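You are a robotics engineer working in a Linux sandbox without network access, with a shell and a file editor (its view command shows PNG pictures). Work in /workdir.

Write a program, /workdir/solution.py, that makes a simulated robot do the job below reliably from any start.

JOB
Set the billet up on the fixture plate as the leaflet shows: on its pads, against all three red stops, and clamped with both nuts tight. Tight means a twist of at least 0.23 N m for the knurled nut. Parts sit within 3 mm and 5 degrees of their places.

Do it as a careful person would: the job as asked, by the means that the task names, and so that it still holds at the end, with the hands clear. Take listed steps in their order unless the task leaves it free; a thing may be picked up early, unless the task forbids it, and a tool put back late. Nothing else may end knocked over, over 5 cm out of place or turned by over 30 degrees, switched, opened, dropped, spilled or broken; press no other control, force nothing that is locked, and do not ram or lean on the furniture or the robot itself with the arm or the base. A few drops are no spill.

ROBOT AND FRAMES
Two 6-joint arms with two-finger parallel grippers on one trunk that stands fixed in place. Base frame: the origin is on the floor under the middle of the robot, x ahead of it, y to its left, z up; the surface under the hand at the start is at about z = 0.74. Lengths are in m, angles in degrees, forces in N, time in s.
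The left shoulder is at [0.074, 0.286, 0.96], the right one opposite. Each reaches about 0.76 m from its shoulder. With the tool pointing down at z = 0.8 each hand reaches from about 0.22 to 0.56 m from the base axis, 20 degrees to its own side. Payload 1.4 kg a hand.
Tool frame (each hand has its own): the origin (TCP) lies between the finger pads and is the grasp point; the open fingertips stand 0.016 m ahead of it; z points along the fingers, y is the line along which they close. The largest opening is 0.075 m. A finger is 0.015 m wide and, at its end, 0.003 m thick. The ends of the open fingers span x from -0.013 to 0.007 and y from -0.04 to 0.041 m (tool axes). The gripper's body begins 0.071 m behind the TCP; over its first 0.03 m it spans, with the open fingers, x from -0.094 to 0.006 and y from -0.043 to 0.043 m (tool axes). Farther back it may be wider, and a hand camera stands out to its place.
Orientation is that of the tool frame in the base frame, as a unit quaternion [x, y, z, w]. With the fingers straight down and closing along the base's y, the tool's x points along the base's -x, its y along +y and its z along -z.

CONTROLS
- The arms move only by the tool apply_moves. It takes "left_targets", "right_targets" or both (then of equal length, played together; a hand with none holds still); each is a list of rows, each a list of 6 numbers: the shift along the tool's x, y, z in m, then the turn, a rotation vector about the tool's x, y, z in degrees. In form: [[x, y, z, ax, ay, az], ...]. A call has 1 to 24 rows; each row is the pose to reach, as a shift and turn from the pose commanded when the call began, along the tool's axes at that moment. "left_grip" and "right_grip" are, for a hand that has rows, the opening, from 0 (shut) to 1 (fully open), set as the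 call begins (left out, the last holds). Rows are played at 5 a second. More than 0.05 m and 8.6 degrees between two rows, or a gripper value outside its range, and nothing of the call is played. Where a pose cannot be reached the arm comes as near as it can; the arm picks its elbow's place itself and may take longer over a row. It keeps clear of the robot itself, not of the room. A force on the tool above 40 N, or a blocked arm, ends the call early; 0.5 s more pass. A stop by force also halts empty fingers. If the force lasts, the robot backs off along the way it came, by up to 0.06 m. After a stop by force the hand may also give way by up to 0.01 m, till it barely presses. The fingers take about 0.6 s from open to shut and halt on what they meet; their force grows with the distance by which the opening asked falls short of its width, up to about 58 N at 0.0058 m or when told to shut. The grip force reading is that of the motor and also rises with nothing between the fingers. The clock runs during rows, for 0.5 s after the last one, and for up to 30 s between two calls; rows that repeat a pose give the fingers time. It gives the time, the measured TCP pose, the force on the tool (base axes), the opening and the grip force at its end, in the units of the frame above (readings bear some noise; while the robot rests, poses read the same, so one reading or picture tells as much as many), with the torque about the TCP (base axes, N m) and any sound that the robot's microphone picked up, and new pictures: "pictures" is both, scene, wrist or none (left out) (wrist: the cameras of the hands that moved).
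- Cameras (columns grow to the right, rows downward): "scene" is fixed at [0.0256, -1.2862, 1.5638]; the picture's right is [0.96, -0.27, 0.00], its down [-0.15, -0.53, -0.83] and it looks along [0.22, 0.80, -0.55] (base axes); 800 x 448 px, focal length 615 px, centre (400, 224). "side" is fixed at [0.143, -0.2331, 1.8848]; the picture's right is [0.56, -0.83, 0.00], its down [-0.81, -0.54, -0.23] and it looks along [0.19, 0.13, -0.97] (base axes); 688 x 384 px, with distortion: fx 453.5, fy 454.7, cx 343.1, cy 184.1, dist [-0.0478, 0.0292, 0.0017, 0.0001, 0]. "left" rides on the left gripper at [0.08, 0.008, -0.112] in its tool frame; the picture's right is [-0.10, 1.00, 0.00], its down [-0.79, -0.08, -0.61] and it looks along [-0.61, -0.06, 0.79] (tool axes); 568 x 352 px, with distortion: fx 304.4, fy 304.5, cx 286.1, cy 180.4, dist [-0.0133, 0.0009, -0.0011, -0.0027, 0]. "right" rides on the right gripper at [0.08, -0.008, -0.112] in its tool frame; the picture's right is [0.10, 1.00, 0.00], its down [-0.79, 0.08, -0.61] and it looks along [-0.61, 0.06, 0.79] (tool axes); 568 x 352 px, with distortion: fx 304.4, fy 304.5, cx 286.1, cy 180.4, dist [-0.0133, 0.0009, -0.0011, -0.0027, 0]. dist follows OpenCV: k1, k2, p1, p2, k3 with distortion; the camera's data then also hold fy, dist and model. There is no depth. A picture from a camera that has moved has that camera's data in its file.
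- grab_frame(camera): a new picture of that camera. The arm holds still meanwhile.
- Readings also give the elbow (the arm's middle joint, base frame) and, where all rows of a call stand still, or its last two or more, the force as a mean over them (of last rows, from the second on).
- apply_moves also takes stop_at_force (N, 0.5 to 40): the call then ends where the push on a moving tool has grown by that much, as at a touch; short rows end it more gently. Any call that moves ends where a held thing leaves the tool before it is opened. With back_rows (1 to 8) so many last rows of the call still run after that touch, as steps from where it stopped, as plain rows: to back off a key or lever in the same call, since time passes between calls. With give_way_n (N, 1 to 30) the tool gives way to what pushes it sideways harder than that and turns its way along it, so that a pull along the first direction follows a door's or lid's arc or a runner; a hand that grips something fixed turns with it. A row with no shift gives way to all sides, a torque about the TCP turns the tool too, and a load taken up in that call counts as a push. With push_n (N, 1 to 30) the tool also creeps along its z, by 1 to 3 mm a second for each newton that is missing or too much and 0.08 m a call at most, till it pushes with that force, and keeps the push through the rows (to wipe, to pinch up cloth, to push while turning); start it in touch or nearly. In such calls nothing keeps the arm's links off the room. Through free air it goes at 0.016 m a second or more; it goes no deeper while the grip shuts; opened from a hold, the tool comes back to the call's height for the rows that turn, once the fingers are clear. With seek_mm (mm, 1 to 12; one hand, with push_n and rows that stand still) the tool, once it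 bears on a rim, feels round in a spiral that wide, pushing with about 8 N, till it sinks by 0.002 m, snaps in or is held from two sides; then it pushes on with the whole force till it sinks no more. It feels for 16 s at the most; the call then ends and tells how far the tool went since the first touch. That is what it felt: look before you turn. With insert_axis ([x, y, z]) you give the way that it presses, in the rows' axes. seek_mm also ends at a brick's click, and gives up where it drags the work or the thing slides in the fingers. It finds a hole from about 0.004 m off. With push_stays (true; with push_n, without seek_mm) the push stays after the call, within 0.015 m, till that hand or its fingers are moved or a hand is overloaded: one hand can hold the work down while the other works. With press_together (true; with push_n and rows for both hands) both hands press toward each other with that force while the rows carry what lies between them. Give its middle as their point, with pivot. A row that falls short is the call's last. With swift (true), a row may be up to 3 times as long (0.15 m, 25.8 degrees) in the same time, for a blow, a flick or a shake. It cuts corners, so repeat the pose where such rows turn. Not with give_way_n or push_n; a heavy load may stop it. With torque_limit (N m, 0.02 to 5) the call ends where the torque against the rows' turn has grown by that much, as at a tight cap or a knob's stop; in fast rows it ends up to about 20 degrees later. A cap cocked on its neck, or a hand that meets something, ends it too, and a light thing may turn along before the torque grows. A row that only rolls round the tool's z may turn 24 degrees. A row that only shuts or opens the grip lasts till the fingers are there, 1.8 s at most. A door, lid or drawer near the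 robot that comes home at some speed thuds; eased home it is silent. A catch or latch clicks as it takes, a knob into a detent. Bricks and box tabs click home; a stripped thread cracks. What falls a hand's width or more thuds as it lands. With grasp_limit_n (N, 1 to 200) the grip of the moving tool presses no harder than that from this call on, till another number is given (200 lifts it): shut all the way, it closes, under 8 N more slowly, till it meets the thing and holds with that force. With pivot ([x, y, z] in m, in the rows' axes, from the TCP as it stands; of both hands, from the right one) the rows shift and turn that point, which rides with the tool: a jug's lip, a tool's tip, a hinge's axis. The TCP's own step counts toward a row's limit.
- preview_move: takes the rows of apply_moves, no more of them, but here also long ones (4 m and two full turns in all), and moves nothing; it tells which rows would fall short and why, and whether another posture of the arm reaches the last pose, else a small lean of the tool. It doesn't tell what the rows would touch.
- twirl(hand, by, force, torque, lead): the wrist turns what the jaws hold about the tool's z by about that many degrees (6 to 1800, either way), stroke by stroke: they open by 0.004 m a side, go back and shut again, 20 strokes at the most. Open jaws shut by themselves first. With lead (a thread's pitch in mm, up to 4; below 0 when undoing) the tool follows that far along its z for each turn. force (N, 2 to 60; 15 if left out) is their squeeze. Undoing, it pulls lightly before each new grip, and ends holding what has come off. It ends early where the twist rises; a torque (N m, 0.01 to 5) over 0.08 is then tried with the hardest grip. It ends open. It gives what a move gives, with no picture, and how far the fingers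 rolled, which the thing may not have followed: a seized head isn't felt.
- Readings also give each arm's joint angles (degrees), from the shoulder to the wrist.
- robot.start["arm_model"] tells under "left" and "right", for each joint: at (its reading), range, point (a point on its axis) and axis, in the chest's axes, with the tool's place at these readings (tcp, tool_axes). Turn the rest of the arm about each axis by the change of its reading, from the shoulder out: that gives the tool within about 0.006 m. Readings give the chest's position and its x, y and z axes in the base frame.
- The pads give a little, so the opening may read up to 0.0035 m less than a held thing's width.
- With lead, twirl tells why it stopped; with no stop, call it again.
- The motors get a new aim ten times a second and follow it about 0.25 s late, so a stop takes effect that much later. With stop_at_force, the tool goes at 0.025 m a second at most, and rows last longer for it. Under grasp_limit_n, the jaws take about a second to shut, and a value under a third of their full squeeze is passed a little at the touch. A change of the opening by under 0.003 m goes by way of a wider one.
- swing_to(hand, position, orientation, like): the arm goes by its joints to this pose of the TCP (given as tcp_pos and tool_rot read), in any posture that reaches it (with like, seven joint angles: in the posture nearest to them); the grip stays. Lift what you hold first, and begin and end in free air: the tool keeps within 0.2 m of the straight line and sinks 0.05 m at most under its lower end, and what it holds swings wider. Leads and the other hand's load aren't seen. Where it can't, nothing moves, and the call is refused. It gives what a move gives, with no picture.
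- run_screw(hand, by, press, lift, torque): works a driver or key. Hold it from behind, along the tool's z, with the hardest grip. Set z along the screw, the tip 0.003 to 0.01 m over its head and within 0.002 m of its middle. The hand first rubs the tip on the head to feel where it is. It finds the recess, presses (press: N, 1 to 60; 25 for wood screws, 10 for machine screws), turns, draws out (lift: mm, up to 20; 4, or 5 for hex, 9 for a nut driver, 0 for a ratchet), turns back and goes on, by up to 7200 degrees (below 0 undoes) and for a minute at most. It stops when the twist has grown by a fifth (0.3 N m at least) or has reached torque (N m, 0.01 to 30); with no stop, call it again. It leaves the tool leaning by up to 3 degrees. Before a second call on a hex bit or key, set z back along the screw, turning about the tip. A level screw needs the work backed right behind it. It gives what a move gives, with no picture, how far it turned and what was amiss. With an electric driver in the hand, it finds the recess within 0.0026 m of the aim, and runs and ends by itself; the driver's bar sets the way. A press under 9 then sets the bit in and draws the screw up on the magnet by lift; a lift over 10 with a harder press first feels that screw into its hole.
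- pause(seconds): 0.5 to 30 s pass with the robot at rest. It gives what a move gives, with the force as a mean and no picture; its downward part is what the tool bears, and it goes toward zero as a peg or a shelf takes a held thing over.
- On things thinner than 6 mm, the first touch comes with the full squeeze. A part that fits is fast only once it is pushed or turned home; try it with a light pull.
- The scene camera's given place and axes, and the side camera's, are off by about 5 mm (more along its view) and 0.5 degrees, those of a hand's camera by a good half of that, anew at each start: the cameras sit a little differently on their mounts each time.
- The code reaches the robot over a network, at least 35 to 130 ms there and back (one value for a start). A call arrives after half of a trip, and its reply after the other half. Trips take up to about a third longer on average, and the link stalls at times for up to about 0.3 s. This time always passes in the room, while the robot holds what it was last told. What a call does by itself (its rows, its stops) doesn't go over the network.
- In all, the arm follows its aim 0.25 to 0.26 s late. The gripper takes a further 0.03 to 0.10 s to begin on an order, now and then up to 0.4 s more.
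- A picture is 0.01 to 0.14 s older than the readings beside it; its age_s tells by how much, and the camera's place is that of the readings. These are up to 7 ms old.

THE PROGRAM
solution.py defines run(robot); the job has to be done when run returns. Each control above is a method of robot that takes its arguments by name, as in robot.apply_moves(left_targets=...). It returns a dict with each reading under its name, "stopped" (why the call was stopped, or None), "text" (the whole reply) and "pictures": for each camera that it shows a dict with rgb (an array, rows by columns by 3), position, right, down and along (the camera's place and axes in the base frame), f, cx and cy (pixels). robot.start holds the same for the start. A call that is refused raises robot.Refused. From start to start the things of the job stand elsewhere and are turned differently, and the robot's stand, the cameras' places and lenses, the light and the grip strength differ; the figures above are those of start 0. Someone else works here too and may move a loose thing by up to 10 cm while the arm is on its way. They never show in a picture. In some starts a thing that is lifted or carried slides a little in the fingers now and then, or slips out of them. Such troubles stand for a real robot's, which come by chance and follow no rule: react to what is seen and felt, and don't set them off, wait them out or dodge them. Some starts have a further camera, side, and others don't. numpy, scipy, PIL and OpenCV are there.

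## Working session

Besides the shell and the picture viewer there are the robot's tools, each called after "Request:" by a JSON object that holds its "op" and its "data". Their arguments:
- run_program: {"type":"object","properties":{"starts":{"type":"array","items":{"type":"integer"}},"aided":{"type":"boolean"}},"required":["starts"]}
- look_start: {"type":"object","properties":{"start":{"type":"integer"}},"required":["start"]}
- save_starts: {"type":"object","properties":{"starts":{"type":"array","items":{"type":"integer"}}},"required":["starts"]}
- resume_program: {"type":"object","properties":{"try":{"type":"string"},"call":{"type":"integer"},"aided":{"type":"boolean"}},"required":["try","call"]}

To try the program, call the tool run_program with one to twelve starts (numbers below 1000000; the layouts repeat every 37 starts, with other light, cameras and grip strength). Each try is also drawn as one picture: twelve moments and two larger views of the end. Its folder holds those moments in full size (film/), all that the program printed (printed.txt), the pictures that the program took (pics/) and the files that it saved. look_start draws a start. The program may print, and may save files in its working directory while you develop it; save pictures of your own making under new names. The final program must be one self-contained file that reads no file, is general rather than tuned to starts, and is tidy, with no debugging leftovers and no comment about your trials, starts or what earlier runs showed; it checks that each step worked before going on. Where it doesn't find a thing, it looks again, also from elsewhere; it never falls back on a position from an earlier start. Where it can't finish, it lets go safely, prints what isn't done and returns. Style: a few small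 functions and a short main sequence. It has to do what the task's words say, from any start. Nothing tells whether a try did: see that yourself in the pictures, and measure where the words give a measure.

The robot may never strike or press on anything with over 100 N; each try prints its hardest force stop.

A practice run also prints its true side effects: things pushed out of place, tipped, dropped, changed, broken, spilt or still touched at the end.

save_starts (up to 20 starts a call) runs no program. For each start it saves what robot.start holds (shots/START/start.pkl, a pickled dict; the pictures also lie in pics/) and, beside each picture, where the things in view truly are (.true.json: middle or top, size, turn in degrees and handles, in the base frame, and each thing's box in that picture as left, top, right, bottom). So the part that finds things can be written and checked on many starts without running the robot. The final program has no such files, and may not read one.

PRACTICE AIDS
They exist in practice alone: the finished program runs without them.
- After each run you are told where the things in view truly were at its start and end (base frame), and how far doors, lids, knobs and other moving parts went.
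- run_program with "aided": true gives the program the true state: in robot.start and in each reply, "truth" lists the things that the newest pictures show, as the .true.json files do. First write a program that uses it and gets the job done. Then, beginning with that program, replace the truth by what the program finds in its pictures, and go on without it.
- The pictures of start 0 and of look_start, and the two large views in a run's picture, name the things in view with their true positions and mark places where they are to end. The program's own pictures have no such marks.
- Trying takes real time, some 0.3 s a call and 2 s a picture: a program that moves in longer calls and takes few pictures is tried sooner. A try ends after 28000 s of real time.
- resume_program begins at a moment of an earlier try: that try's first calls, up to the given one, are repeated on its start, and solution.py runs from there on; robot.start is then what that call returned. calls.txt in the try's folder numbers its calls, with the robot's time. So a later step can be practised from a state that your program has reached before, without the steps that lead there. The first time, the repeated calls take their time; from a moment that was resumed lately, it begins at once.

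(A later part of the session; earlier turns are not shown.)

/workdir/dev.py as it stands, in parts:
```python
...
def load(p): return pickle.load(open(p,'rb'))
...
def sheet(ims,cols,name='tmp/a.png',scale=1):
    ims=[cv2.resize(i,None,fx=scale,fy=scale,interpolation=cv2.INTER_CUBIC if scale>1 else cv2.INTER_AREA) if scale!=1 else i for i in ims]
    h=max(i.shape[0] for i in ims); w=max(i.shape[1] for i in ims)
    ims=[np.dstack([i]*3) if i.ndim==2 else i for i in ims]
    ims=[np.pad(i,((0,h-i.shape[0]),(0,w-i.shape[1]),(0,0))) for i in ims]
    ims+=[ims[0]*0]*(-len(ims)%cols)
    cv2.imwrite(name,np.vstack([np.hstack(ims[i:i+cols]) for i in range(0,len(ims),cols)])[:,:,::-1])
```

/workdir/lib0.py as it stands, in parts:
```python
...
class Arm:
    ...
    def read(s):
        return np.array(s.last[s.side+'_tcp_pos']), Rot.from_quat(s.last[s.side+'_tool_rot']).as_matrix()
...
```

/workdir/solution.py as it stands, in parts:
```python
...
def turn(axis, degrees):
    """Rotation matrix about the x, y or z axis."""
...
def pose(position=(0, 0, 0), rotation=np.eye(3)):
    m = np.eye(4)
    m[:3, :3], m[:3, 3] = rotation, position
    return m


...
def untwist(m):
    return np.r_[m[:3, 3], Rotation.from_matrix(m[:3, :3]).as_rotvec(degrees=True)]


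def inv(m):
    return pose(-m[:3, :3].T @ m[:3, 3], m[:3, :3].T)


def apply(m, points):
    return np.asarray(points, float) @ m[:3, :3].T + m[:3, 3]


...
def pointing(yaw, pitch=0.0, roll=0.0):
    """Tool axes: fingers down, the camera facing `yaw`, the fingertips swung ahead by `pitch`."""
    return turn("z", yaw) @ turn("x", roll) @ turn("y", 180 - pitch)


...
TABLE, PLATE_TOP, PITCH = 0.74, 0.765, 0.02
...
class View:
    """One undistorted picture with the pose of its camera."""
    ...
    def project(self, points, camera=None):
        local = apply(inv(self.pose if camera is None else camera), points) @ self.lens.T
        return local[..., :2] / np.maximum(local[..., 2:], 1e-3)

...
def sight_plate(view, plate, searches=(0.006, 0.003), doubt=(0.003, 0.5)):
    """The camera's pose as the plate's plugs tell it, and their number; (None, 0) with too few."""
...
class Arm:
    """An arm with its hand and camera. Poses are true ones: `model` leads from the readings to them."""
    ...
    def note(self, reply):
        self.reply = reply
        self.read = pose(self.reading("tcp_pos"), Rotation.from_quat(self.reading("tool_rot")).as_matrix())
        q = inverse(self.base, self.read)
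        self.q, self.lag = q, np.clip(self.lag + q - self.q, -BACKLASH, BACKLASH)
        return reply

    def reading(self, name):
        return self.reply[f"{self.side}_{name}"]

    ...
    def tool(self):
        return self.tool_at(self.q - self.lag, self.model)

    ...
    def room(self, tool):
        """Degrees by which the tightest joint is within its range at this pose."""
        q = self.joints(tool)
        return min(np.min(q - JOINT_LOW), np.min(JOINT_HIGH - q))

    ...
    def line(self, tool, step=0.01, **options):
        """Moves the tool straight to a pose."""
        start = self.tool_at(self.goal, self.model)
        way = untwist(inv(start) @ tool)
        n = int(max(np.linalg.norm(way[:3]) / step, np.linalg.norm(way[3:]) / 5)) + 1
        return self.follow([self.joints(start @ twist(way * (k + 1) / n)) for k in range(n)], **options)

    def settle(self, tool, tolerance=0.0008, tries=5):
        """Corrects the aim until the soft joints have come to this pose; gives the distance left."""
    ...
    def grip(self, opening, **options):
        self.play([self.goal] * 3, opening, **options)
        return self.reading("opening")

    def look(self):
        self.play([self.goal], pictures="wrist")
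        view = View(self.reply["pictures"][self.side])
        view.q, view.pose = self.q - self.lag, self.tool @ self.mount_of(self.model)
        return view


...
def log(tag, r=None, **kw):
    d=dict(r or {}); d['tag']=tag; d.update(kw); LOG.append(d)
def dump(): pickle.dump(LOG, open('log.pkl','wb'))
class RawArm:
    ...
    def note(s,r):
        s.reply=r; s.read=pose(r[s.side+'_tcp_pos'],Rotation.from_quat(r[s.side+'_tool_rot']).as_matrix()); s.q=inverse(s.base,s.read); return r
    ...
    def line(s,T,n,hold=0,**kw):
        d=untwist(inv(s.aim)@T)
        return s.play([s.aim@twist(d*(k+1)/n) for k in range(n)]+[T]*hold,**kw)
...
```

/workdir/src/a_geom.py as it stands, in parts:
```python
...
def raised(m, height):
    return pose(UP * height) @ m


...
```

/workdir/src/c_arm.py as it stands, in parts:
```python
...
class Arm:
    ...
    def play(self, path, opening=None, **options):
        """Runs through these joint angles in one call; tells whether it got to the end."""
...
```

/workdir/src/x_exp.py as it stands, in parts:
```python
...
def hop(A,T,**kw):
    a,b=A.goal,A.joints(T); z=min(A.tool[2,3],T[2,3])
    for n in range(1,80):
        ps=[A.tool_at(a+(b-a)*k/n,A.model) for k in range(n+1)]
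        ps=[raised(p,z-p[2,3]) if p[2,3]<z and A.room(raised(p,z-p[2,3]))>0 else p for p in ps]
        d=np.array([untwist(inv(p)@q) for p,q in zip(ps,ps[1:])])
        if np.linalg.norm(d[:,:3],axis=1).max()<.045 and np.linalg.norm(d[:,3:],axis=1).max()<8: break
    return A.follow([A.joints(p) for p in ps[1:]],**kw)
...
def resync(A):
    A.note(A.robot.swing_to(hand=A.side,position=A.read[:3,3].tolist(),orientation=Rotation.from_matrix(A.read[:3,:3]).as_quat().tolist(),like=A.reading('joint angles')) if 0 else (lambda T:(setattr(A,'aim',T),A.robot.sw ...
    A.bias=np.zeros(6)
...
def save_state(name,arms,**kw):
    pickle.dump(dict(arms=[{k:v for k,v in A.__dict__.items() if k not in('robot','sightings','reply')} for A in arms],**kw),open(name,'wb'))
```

```bash
cd /workdir && tail -12 runs/010_start3/calls.txt | cut -c1-200; cat >> src/x_exp.py <<'E'
def restore(robot,blob):
    import base64
    S=pickle.loads(base64.b64decode(blob)); arms=[]
    for d in S['arms']:
        A=Arm.__new__(Arm); A.__dict__.update(d); A.robot=robot; A.sightings=[]; A.note(robot.start); arms.append(A)
    return arms,S
def thing(r,name,near):
    ts=[t for t in r.get('truth',[]) if t['name']==name]
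    return min(ts,key=lambda t:np.linalg.norm(np.array(t['centre'][:2])-near[:2])) if ts else None
def say(tag,A,name=None,look=True):
    txt=A.reply['text']; st=A.reply['stopped']; f=np.round(A.reading('contact_force'),1)
    v=A.look() if look else None
    t=thing(A.reply,name,A.tool[:3,3]) if name else None
    log(tag,A.reply,tool=A.tool,cam=None if v is None else v.pose,txt=txt)
    print(tag,'tool',np.round(A.tool[:3,3]*1000,1),'f',f,'op',A.reading('opening'),st or '',(t['centre'],t['tilt'],t['foot_top_z']) if t else '')
    return v
E
cat > mk.py <<'E'
import sys,base64
src=''.join(open(f'src/{f}.py').read() for f in sys.argv[1].split(','))
if len(sys.argv)>3: src+='\nBLOB=%r\n'%base64.b64encode(open(sys.argv[3],'rb').read())
open('solution.py','w').write(src+'\n'+open(sys.argv[2]).read())
E
cat > tmp/e3.py <<'E'
def run(robot):
    (R,L),S=restore(robot,BLOB); P=S['P']; A=L
    try:
        p=np.array([.353,.077,.773]); Rm=pointing(-40,0)
        hop(A,pose(p+[0,0,.13],Rm),opening=.045); A.line(pose(p+[0,0,.04],Rm)); A.settle(pose(p+[0,0,.04],Rm)); say('hover',A,'rest pad')
        A.line(pose(p,Rm),.005); print(A.settle(pose(p,Rm))); say('down',A,'rest pad')
        A.grip(0,grasp_limit_n=25); say('shut',A,'rest pad')
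        A.line(pose(p+[0,0,.12],Rm)); say('up',A,'rest pad')
        h=apply(P,[-.02,.04,.033]); Rm=pointing(-80,0)
        hop(A,pose(h+[0,0,.1],Rm)); A.line(pose(h+[0,0,.004],Rm)); A.settle(pose(h+[0,0,.004],Rm)); v=say('over',A,'rest pad')
        cam,k=sight_plate(v,P); print('corr',k,untwist(inv(A.tool)@cam@inv(v.pose)@A.tool)*[1e3,1e3,1e3,1,1,1],h)
        save_state('state.pkl',(R,L),P=P)
    finally: dump()
E
python mk.py a_geom,b_view,c_arm,x_basic,x_exp tmp/e3.py runs/010_start3/state.pkl
```

```text
40 77.2 s apply_moves
41 78.1 s apply_moves
42 79.6 s apply_moves
43 80.4 s apply_moves
44 82.3 s apply_moves
45 83.2 s apply_moves
46 86.8 s apply_moves
47 88.1 s preview_move
48 88.2 s preview_move
49 88.3 s preview_move
50 88.4 s preview_move
51 88.5 s preview_move
```

Request:
{"op": "resume_program", "data": {"try": "010_start3", "call": 46, "aided": true}}

```text
start 3: the program ran to its end; ended at 125 s after 27 calls; force stops 0; side effects: fx pad2 is still touched; picture: runs/011_start3/film.png
truly, at the start (base frame, m): rest pad middle [0.232, 0.146, 0.753], turned 179.0 degrees; rest pad middle [0.254, 0.092, 0.753], turned -94.0 degrees; rest pad middle [0.353, 0.077, 0.753], turned -145.0 degrees; stop pin middle [0.376, 0.334, 0.762], turned -64.0 degrees; stop pin middle [0.242, -0.014, 0.762], turned 85.0 degrees; stop pin middle [0.259, -0.129, 0.762], turned 24.0 degrees; heel pillar middle [0.237, 0.233, 0.769], turned -144.0 degrees; heel pillar middle [0.562, -0.026, 0.769], turned -41.0 degrees; flat billet middle [0.553, -0.13, 0.755], turned 72.0 degrees; strap clamp middle [0.256, -0.433, 0.746], turned -98.0 degrees; clamp washer middle [0.52, -0.363, 0.76], turned -63.0 degrees; strap clamp middle [0.333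, -0.367, 0.746], turned 111.0 degrees; clamp washer middle [0.546, -0.413, 0.76], turned -63.0 degrees; knurled nut middle [0.292, -0.281, 0.75], turned -113.0 degrees; knurled nut middle [0.455, -0.363, 0.75], turned -98.0 degrees; locator rack middle [0.39, 0.19, 0.75], turned -90.0 degrees
truly, at the end (base frame, m): rest pad middle [0.232, 0.146, 0.753], turned 179.0 degrees; rest pad middle [0.254, 0.092, 0.753], turned -94.0 degrees; rest pad middle [0.351, -0.059, 0.78], turned 177.0 degrees; stop pin middle [0.376, 0.334, 0.762], turned -64.0 degrees; stop pin middle [0.242, -0.014, 0.762], turned 85.0 degrees; stop pin middle [0.259, -0.129, 0.762], turned 24.0 degrees; heel pillar middle [0.237, 0.233, 0.769], turned -144.0 degrees; heel pillar middle [0.562, -0.026, 0.769], turned -41.0 degrees; flat billet middle [0.553, -0.13, 0.755], turned 72.0 degrees; strap clamp middle [0.256, -0.433, 0.746], turned -98.0 degrees; clamp washer middle [0.52, -0.363, 0.76], turned -63.0 degrees; strap clamp middle [0.333, -0.367, 0.746], turned 111.0 degrees; clamp washer middle [0.546, -0.413, 0.76], turned -63.0 degrees; knurled nut middle [0.292, -0.281, 0.75], turned -113.0 degrees; knurled nut middle [0.455, -0.363, 0.75], turned -98.0 degrees; locator rack middle [0.39, 0.19, 0.75], turned -90.0 degrees
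hover tool [353.   76.9 812. ] f [-1.1 -0.8 -0.2] op 0.045  ([0.353, 0.077, 0.753], 0, [0.74, 0.767])
0.0011876289679157081
down tool [353.1  77.8 772.1] f [-0.2  0.5 -0.2] op 0.045  ([0.353, 0.077, 0.753], 0, [0.74, 0.767])
shut tool [353.2  77.5 773.3] f [ 0.5 -0.7 -0.2] op 0.015  ([0.356, 0.08, 0.755], 1, [0.741, 0.769])
up tool [352.5  78.2 888.7] f [-1.4  0.7 -0.8] op 0.015  ([0.355, 0.08, 0.87], 1, [0.856, 0.883])
over tool [347.1 -61.2 799.9] f [ 4.1 -5.4 -1.5] op 0.0148  ([0.351, -0.059, 0.78], 1, [0.766, 0.794])
corr 36 [ 0.8957  1.681   0.0463 -0.1447  0.2449 -0.2111] [ 0.3482 -0.0623  0.798 ]
```

```bash
cd /workdir && cat >> dev.py <<'E'
def show(run,name='tmp/a.png',cols=3,sel=None,crop=None,scale=1):
    L=[l for l in load(glob.glob(f'runs/{run}_*/log.pkl')[0]) if l.get('pictures')]
    ims=[]
    for i,l in enumerate(L):
        if sel is not None and i not in sel: continue
        for k,p in l['pictures'].items():
            im=p['rgb']
            if crop: im=im[crop[0]:crop[1],crop[2]:crop[3]]
            im=cv2.resize(im,None,fx=scale,fy=scale,interpolation=cv2.INTER_CUBIC)
            cv2.putText(im,f"{i} {l['tag']}",(4,14),0,.5,(255,255,0),1); ims.append(im)
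    sheet(ims,cols,name)
E
python -c "
from dev import *
show('011')"
```

```text
(no output)
```

View /workdir/tmp/a.png

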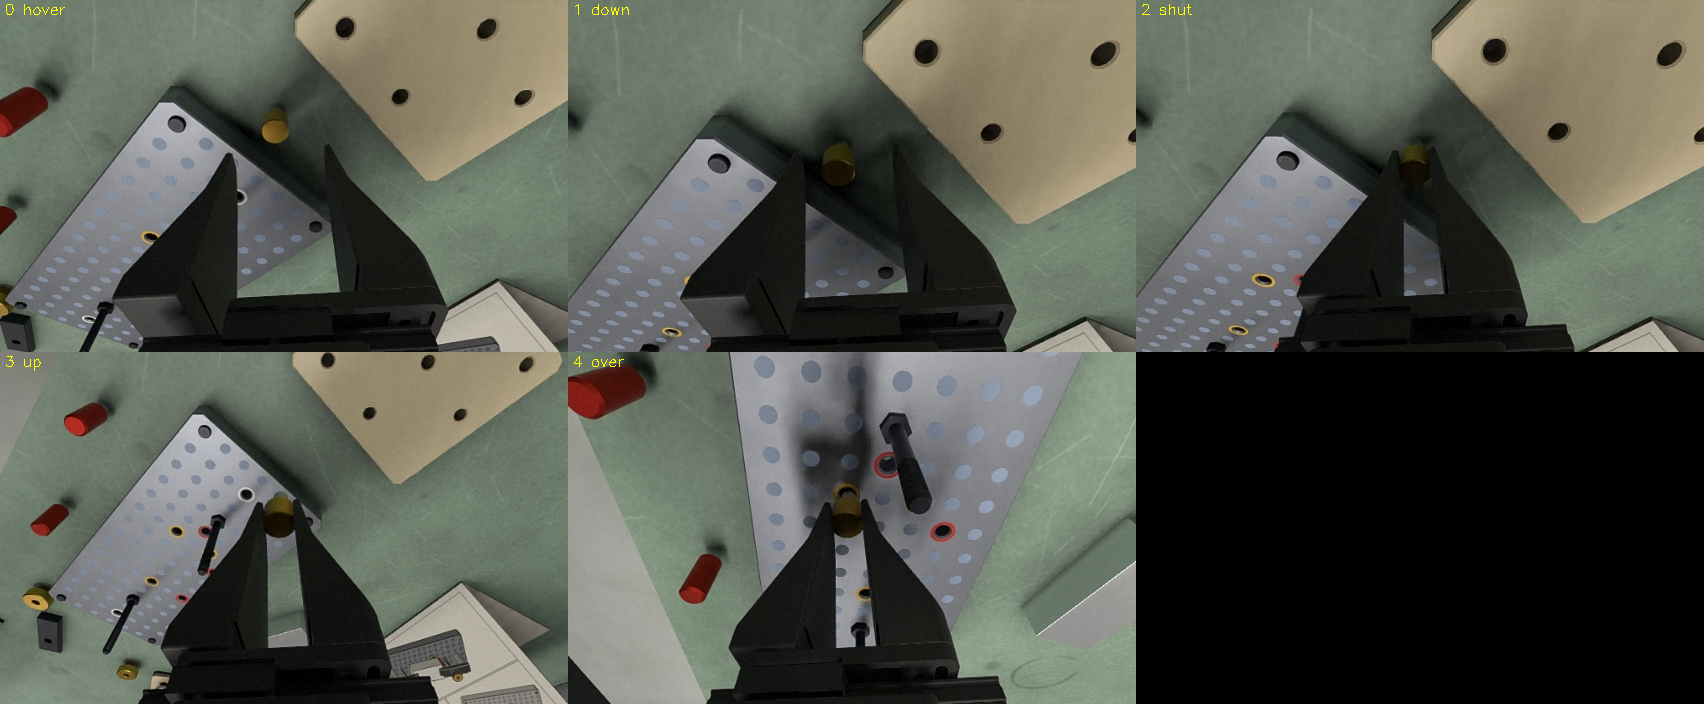

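```bash
cd /workdir && tail -1 runs/011_start3/calls.txt; cat > tmp/e4.py <<'E'
def run(robot):
    (R,L),S=restore(robot,BLOB); P=S['P']; A=L
    try:
        h=apply(P,[-.02,.04,.033]); Rm=pointing(-80,0)
        for off in ((0,0),(.0015,0),(0,.0015),(-.003,0),(0,-.003)):
            T=pose(h+[*off,.004],Rm); A.line(T); A.settle(T); say(f'over{off}',A,'rest pad')
            A.play([A.goal]*2,push_n=10,seek_mm=5); print(A.reply['text'][:700] if off==(0,0) else A.reply['text'][:260]); A.aim=A.read; A.bias*=0
            say('in',A,'rest pad')
            A.line(raised(A.tool,.025),.005); say('out',A,'rest pad',False)
            resync(A)
    finally: dump()
E
python mk.py a_geom,b_view,c_arm,x_basic,x_exp tmp/e4.py runs/011_start3/state.pkl
```

```text
73 124.9 s apply_moves
```

Request:
{"op": "resume_program", "data": {"try": "011_start3", "call": 73, "aided": true}}

```text
start 3: the program ran to its end; ended at 260 s after 47 calls; force stops 0; side effects: fx pad2 is still touched; picture: runs/012_start3/film.png
truly, at the start (base frame, m): rest pad middle [0.232, 0.146, 0.753], turned 179.0 degrees; rest pad middle [0.254, 0.092, 0.753], turned -94.0 degrees; rest pad middle [0.353, 0.077, 0.753], turned -145.0 degrees; stop pin middle [0.376, 0.334, 0.762], turned -64.0 degrees; stop pin middle [0.242, -0.014, 0.762], turned 85.0 degrees; stop pin middle [0.259, -0.129, 0.762], turned 24.0 degrees; heel pillar middle [0.237, 0.233, 0.769], turned -144.0 degrees; heel pillar middle [0.562, -0.026, 0.769], turned -41.0 degrees; flat billet middle [0.553, -0.13, 0.755], turned 72.0 degrees; strap clamp middle [0.256, -0.433, 0.746], turned -98.0 degrees; clamp washer middle [0.52, -0.363, 0.76], turned -63.0 degrees; strap clamp middle [0.333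, -0.367, 0.746], turned 111.0 degrees; clamp washer middle [0.546, -0.413, 0.76], turned -63.0 degrees; knurled nut middle [0.292, -0.281, 0.75], turned -113.0 degrees; knurled nut middle [0.455, -0.363, 0.75], turned -98.0 degrees; locator rack middle [0.39, 0.19, 0.75], turned -90.0 degrees
truly, at the end (base frame, m): rest pad middle [0.232, 0.146, 0.753], turned 179.0 degrees; rest pad middle [0.254, 0.092, 0.753], turned -94.0 degrees; rest pad middle [0.355, -0.064, 0.781], turned 177.0 degrees; stop pin middle [0.376, 0.334, 0.762], turned -64.0 degrees; stop pin middle [0.242, -0.014, 0.762], turned 85.0 degrees; stop pin middle [0.259, -0.129, 0.762], turned 24.0 degrees; heel pillar middle [0.237, 0.233, 0.769], turned -144.0 degrees; heel pillar middle [0.562, -0.026, 0.769], turned -41.0 degrees; flat billet middle [0.553, -0.13, 0.755], turned 72.0 degrees; strap clamp middle [0.256, -0.433, 0.746], turned -98.0 degrees; clamp washer middle [0.52, -0.363, 0.76], turned -63.0 degrees; strap clamp middle [0.333, -0.367, 0.746], turned 111.0 degrees; clamp washer middle [0.546, -0.413, 0.76], turned -63.0 degrees; knurled nut middle [0.292, -0.281, 0.75], turned -113.0 degrees; knurled nut middle [0.455, -0.363, 0.75], turned -98.0 degrees; locator rack middle [0.39, 0.19, 0.75], turned -90.0 degrees
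-63.2 795.4] f [-5.6  3.3  9.3] op 0.0148  ([0.354, -0.062, 0.777], 1, [0.764, 0.791])
out tool [354.7 -62.3 798.1] f [-2.9  2.3  0.8] op 0.0148  ([0.358, -0.061, 0.779], 1, [0.765, 0.792])
over(0.0015, 0) tool [348.9 -61.5 800.8] f [-0.8  0.4 -0.3] op 0.0148  ([0.352, -0.06, 0.781], 0, [0.767, 0.794])
t: 174.8
left_tcp_pos: [0.3557, -0.0607, 0.7971]
left_tool_rot: [0.657, 0.754, -0.027, 0.01]
left_contact_force: [-3.3, 1.9, 7.7]
left_mean force: [-0.94, 0.26, 8.31]
left_ft_torque: [0.01, 0.05, 0.01]
left_opening: 0.015
left_grip_force: 21.2
left_joint angle
in tool [352.1 -62.3 795.3] f [-3.3  1.9  7.7] op 0.015  ([0.355, -0.061, 0.777], 2, [0.764, 0.791])
out tool [355.8 -58.7 796.9] f [-5.   4.5  0.2] op 0.015  ([0.359, -0.058, 0.778], 1, [0.764, 0.791])
over(0, 0.0015) tool [348.2 -60.5 801.3] f [ 1.9 -1.3  0.2] op 0.015  ([0.352, -0.059, 0.781], 0, [0.768, 0.795])
t: 200.5
left_tcp_pos: [0.3543, -0.0594, 0.797]
left_tool_rot: [0.654, 0.756, -0.023, 0.008]
left_contact_force: [-4.2, 2.1, 8.8]
left_mean force: [-0.82, 0.22, 8.38]
left_ft_torque: [-0.01, 0.03, 0.02]
left_opening: 0.015
left_grip_force: 21.2
left_joint angl
in tool [350.6 -60.8 795.2] f [-4.2  2.1  8.8] op 0.015  ([0.353, -0.06, 0.777], 2, [0.764, 0.791])
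out tool [353.9 -60.2 796.6] f [-5.4  4.7  2.5] op 0.015  ([0.358, -0.059, 0.778], 2, [0.764, 0.791])
over(-0.003, 0) tool [345.  -62.3 802.2] f [-2.6  3.9 -0.5] op 0.015  ([0.348, -0.061, 0.783], 1, [0.769, 0.796])
t: 228.2
left_tcp_pos: [0.3512, -0.0623, 0.7969]
left_tool_rot: [0.658, 0.753, -0.023, 0.008]
left_contact_force: [-3.5, 2.4, 9.2]
left_mean force: [-0.9, 0.39, 8.28]
left_ft_torque: [-0.04, -0.02, 0.05]
left_opening: 0.015
left_grip_force: 20.6
left_joint ang
in tool [347.7 -63.9 795.3] f [-3.5  2.4  9.2] op 0.015  ([0.35, -0.063, 0.777], 3, [0.763, 0.791])
out tool [349.8 -63.1 797.6] f [-1.1  1.4  0.8] op 0.015  ([0.353, -0.063, 0.778], 3, [0.764, 0.792])
over(0, -0.003) tool [346.8 -65.8 801. ] f [ 1.6 -2.1 -0.7] op 0.015  ([0.351, -0.064, 0.782], 1, [0.768, 0.795])
t: 257.0
left_tcp_pos: [0.3517, -0.0628, 0.7967]
left_tool_rot: [0.655, 0.755, -0.028, 0.008]
left_contact_force: [-3.1, 1.7, 8.4]
left_mean force: [-0.86, 0.51, 8.2]
left_ft_torque: [-0.04, 0.02, 0.02]
left_opening: 0.015
left_grip_force: 20.6
left_joint angl
in tool [348.  -64.2 794.8] f [-3.1  1.7  8.4] op 0.015  ([0.351, -0.063, 0.777], 3, [0.763, 0.791])
out tool [352.6 -66.1 801.8] f [-2.5  2.7  1.1] op 0.015  ([0.356, -0.066, 0.783], 4, [0.769, 0.797])
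```

```bash
cd /workdir && python -c "
from dev import *
show('012',cols=5,crop=(80,230,200,360),scale=2.2)
L=load('runs/012_start3/log.pkl')
print(L[1]['txt'])
for l in L: 
    if l['tag']=='in': print(l['txt'].split('\n')[-1][:400])
"
```

```text
t: 145.8
left_tcp_pos: [0.3546, -0.0617, 0.7971]
left_tool_rot: [0.655, 0.755, -0.024, 0.008]
left_contact_force: [-5.6, 3.3, 9.3]
left_mean force: [-0.9, 0.6, 8.29]
left_ft_torque: [0.0, -0.01, 0.01]
left_opening: 0.0148
left_grip_force: 20.4
left_joint angles: [52.6, 61.0, 0.0, 53.9, 63.6, 87.5, -29.3]
left_elbow: [0.212, 0.1011, 1.0882]
right_tcp_pos: [0.2504, -0.4199, 1.0005]
right_tool_rot: [0.002, 0.996, -0.001, 0.088]
right_contact_force: [0.4, 0.7, 1.2]
right_mean force: [0.36, -0.08, 0.05]
right_ft_torque: [0.0, 0.03, -0.03]
right_opening: 0.075
right_grip_force: 0.2
right_joint angles: [-30.3, -9.9, 0.0, 108.0, 73.1, 85.0, -29.7]
right_elbow: [0.0379, -0.2869, 1.22]
left joints allow a turn about the tool's z of: [90.0, -150.0]
the left tool went since the first touch: [0.0007, 0.0005, -0.0001]
chest position: [-0.0001, 0.0001, 0.9603]
chest axes: [[1.0, 0.0, 0.0001], [0.0, 1.0, 0.0], [-0.0001, 0.0, 1.0]]
chest axes: [[1.0, 0.0, 0.0001], [0.0, 1.0, 0.0], [-0.0001, 0.0, 1.0]]
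chest axes: [[1.0, 0.0, 0.0001], [0.0, 1.0, 0.0], [-0.0001, 0.0, 1.0]]
chest axes: [[1.0, 0.0, 0.0001], [0.0, 1.0, 0.0], [-0.0001, 0.0, 1.0]]
chest axes: [[1.0, 0.0, 0.0001], [0.0, 1.0, 0.0], [-0.0001, 0.0, 1.0]]
chest axes: [[1.0, 0.0, 0.0001], [0.0, 1.0, 0.0], [-0.0001, 0.0, 1.0]]
```

View /workdir/tmp/a.png

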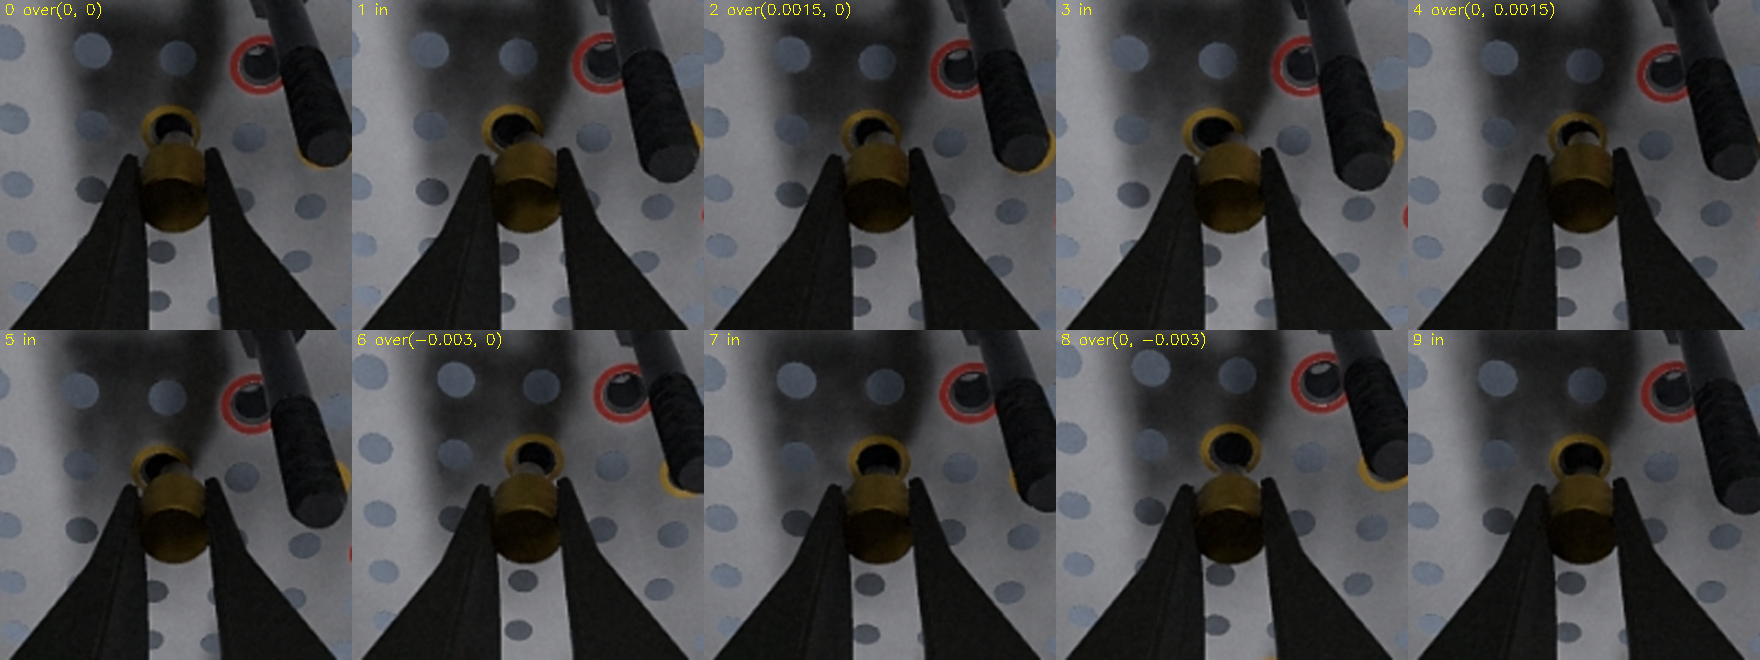

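```bash
cd /workdir && cat > tmp/e4.py <<'E'
def run(robot):
    (R,L),S=restore(robot,BLOB); P=S['P']; A=L
    try:
        h=apply(P,[-.02,.04,.033])+[-.002,.002,0]; Rm=pointing(-80,0)
        for off in [(0,0)]+[(x,y) for x in (-.002,0,.002) for y in (-.003,-.0015,0,.0015,.003)]:
            T=pose(h+[*off,.001],Rm); A.line(T); A.settle(T); v=A.look(); a=thing(A.reply,'rest pad',h)['centre']; t0=A.tool[:3,3]; log('a',A.reply,cam=v.pose,tool=A.tool)
            A.line(raised(T,-.018),.003); v=A.look(); b=thing(A.reply,'rest pad',h); log('b',A.reply,cam=v.pose,tool=A.tool)
            print(off,np.round(t0*1000,1),a,'->',np.round(A.tool[:3,3]*1000,1),b['centre'],b['tilt'],A.reading('contact_force'))
            A.line(raised(T,.01),.005)
    finally: dump()
E
python mk.py a_geom,b_view,c_arm,x_basic,x_exp tmp/e4.py runs/011_start3/state.pkl
```

```text
(no output)
```

Request:
{"op": "resume_program", "data": {"try": "011_start3", "call": 73, "aided": true}}

```text
start 3: the program ran to its end; ended at 298 s after 146 calls; force stops 0; side effects: fx pad2 is still touched; picture: runs/013_start3/film.png
truly, at the start (base frame, m): rest pad middle [0.232, 0.146, 0.753], turned 179.0 degrees; rest pad middle [0.254, 0.092, 0.753], turned -94.0 degrees; rest pad middle [0.353, 0.077, 0.753], turned -145.0 degrees; stop pin middle [0.376, 0.334, 0.762], turned -64.0 degrees; stop pin middle [0.242, -0.014, 0.762], turned 85.0 degrees; stop pin middle [0.259, -0.129, 0.762], turned 24.0 degrees; heel pillar middle [0.237, 0.233, 0.769], turned -144.0 degrees; heel pillar middle [0.562, -0.026, 0.769], turned -41.0 degrees; flat billet middle [0.553, -0.13, 0.755], turned 72.0 degrees; strap clamp middle [0.256, -0.433, 0.746], turned -98.0 degrees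; clamp washer middle [0.52, -0.363, 0.76], turned -63.0 degrees; strap clamp middle [0.333, -0.367, 0.746], turned 111.0 degrees; clamp washer middle [0.546, -0.413, 0.76], turned -63.0 degrees; knurled nut middle [0.292, -0.281, 0.75], turned -113.0 degrees; knurled nut middle [0.455, -0.363, 0.75], turned -98.0 degrees; locator rack middle [0.39, 0.19, 0.75], turned -90.0 degrees
truly, at the end (base frame, m): rest pad middle [0.232, 0.146, 0.753], turned 179.0 degrees; rest pad middle [0.254, 0.092, 0.753], turned -94.0 degrees; rest pad middle [0.35, -0.054, 0.785], turned 177.0 degrees; stop pin middle [0.376, 0.334, 0.762], turned -64.0 degrees; stop pin middle [0.242, -0.014, 0.762], turned 85.0 degrees; stop pin middle [0.259, -0.129, 0.762], turned 24.0 degrees; heel pillar middle [0.237, 0.233, 0.769], turned -144.0 degrees; heel pillar middle [0.562, -0.026, 0.769], turned -41.0 degrees; flat billet middle [0.553, -0.13, 0.755], turned 72.0 degrees; strap clamp middle [0.256, -0.433, 0.746], turned -98.0 degrees; clamp washer middle [0.52, -0.363, 0.76], turned -63.0 degrees; strap clamp middle [0.333, -0.367, 0.746], turned 111.0 degrees; clamp washer middle [0.546, -0.413, 0.76], turned -63.0 degrees; knurled nut middle [0.292, -0.281, 0.75], turned -113.0 degrees; knurled nut middle [0.455, -0.363, 0.75], turned -98.0 degrees; locator rack middle [0.39, 0.19, 0.75], turned -90.0 degrees
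(0, 0) [345.8 -60.7 798.3] [0.349, -0.059, 0.779] -> [346.6 -61.5 784.5] [0.35, -0.06, 0.765] 1 [-0.4, -0.1, 1.4]
(-0.002, -0.003) [343.5 -64.  799.7] [0.347, -0.063, 0.78] -> [344.7 -65.7 796.6] [0.348, -0.064, 0.777] 1 [0.7, -1.9, 5.0]
(-0.002, -0.0015) [345.5 -63.  801.7] [0.349, -0.061, 0.782] -> [345.7 -62.1 785.5] [0.35, -0.06, 0.766] 1 [0.3, -0.4, 1.3]
(-0.002, 0) [345.  -61.  802.1] [0.348, -0.059, 0.782] -> [345.8 -62.  785.8] [0.35, -0.06, 0.766] 1 [0.3, -0.2, 0.3]
(-0.002, 0.0015) [344.5 -58.6 799.7] [0.348, -0.057, 0.78] -> [346.7 -61.2 786.4] [0.35, -0.06, 0.767] 1 [-0.1, -0.8, 1.3]
(-0.002, 0.003) [345.1 -57.7 798.7] [0.348, -0.056, 0.779] -> [345.7 -58.5 796.4] [0.349, -0.057, 0.777] 1 [-0.1, 0.6, 4.9]
(0, -0.003) [345.5 -63.7 799.8] [0.349, -0.062, 0.78] -> [347.8 -67.  797. ] [0.351, -0.065, 0.777] 1 [2.8, -0.4, 4.3]
(0, -0.0015) [345.7 -61.4 799.1] [0.349, -0.06, 0.779] -> [346.1 -61.9 784.3] [0.35, -0.06, 0.765] 0 [0.2, -0.2, 0.9]
(0, 0) [346.7 -60.7 799.6] [0.35, -0.059, 0.78] -> [347.  -61.5 786.9] [0.35, -0.06, 0.767] 1 [0.0, 0.0, 0.7]
(0, 0.0015) [345.9 -57.8 797.3] [0.349, -0.056, 0.778] -> [346.1 -58.2 796.4] [0.349, -0.056, 0.777] 1 [0.1, -1.3, 5.1]
(0, 0.003) [346.4 -57.  798.1] [0.35, -0.055, 0.778] -> [347.3 -57.4 796.7] [0.351, -0.055, 0.778] 1 [0.6, 1.2, 4.9]
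(0.002, -0.003) [348.2 -63.9 798.8] [0.352, -0.062, 0.779] -> [348.3 -64.2 796.1] [0.352, -0.062, 0.777] 1 [1.6, -1.3, 6.1]
(0.002, -0.0015) [347.9 -61.5 798.8] [0.351, -0.06, 0.779] -> [350.2 -64.7 796.7] [0.354, -0.063, 0.777] 1 [1.5, -2.0, 4.0]
(0.002, 0) [347.6 -60.7 799.1] [0.351, -0.059, 0.779] -> [350.1 -62.8 796.8] [0.354, -0.061, 0.777] 1 [0.4, -1.9, 4.0]
(0.002, 0.0015) [347.7 -58.1 797.4] [0.351, -0.057, 0.778] -> [347.9 -58.3 796.3] [0.351, -0.056, 0.777] 0 [2.4, -3.4, 6.2]
(0.002, 0.003) [347.5 -57.4 798.7] [0.351, -0.056, 0.779] -> [347.4 -57.3 796.2] [0.351, -0.055, 0.777] 1 [0.1, -1.7, 5.6]
```

```bash
cd /workdir && df -h . | tail -1
cat > tmp/cov.py <<'E'
for f in ('a_geom','b_view','c_arm'): exec(open(f'src/{f}.py').read())
from dev import *
r=load('shots/3/start.pkl')
class Rb: start=r
arms=[Arm(Rb,s) for s in ('right','left')]
X,Y=np.meshgrid(np.arange(.14,.82,.005),np.arange(-.7,.6,.005),indexing='ij'); P=np.dstack([X,Y,X*0+.76]); N=0
for A in arms:
    v=View(r['pictures'][A.side]); m=np.ones((352,568),np.uint8)
    for s in (-1,1):
        c=[[x,s*(37+t),z] for x,z,T in ((7,17,4),(-6,15,4),(-22,-8,8),(-48,-46,24),(-70,-60,26),(8,-60,27),(8,-12,9)) for t in (0,T)]
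        cv2.fillConvexPoly(m,cv2.convexHull(v.project(np.array(c)/1000,A.mount).astype(np.int32)),0)
    m[280:,60:510]=0
    for k,(rad,pit) in enumerate(((.24,-12),(.31,2),(.38,14),(.46,27))):
        for az in (-50,-15,20,55) if k%2==0 else (-35,0,35):
            a=az*-np.sign(A.base[1])
            T=pose(A.base+turn('z',a)@[rad,0,.04],pointing(a,pit)); print(A.side,rad,az,round(A.room(T)),T[:3,3]) if A.side=='right' else 0
            uv=v.project(P,T@A.mount).astype(np.float32); N=N+cv2.remap(m,uv[...,0],uv[...,1],0)
im=cv2.applyColorMap(np.clip(N*40,0,255).astype(np.uint8),cv2.COLORMAP_JET)[:,:,::-1].copy(); im[N==0]=0
im=cv2.resize(im,None,fx=4,fy=4,interpolation=0); n=[]
for i in range(37):
    for t in json.load(open(f'shots/{i}/pics/000_scene.true.json'))['things']:
        x,y,_=t['centre']; a,b=int((x-.14)/.005),int((y+.7)/.005); cv2.circle(im,(b*4,a*4),2,(255,255,255),-1); n.append(N[a,b])
print(np.bincount(n)); sheet([im],1)
E
PYTHONPATH=. python tmp/cov.py
```

```text
/dev/vda        252G  2.1G   80G   3% /Traceback (most recent call last):
  File "/workdir/tmp/cov.py", line 1, in <module>
    for f in ('a_geom','b_view','c_arm'): exec(open(f'src/{f}.py').read())
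                                          ~~~~^^^^^^^^^^^^^^^^^^^^^^^^^^^^
  File "<string>", line 3, in <module>
ModuleNotFoundError: No module named 'cv2'
```

View /workdir/tmp/a.png

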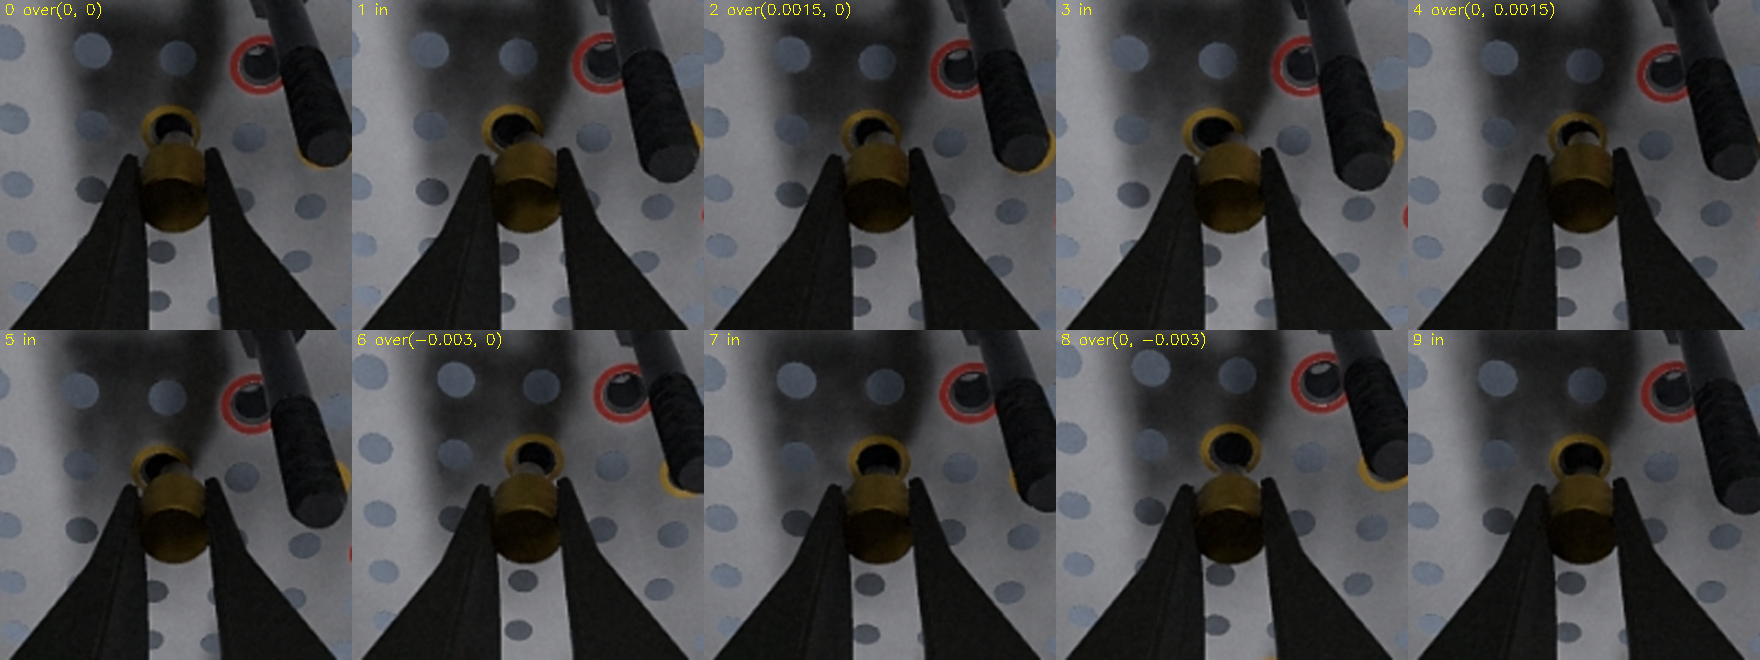

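```bash
cd /workdir; python - < tmp/cov.py
```

```text
right 0.24 -50 -4 [ 0.2143 -0.4839  1.    ]
right 0.24 -15 -4 [ 0.2918 -0.3621  1.    ]
right 0.24 20 -4 [ 0.2855 -0.2179  1.    ]
right 0.24 55 -4 [ 0.1977 -0.1034  1.    ]
right 0.31 -35 5 [ 0.3139 -0.4778  1.    ]
right 0.31 0 5 [ 0.37 -0.3   1.  ]
right 0.31 35 5 [ 0.3139 -0.1222  1.    ]
right 0.38 -50 15 [ 0.3043 -0.5911  1.    ]
right 0.38 -15 15 [ 0.4271 -0.3984  1.    ]
right 0.38 20 15 [ 0.4171 -0.17    1.    ]
right 0.38 55 15 [0.278  0.0113 1.    ]
right 0.46 -35 28 [ 0.4368 -0.5638  1.    ]
right 0.46 0 28 [ 0.52 -0.3   1.  ]
right 0.46 35 28 [ 0.4368 -0.0362  1.    ]
[  0   0   2   5  47  17  42  60 153 141  78  30  12   3   1]
```

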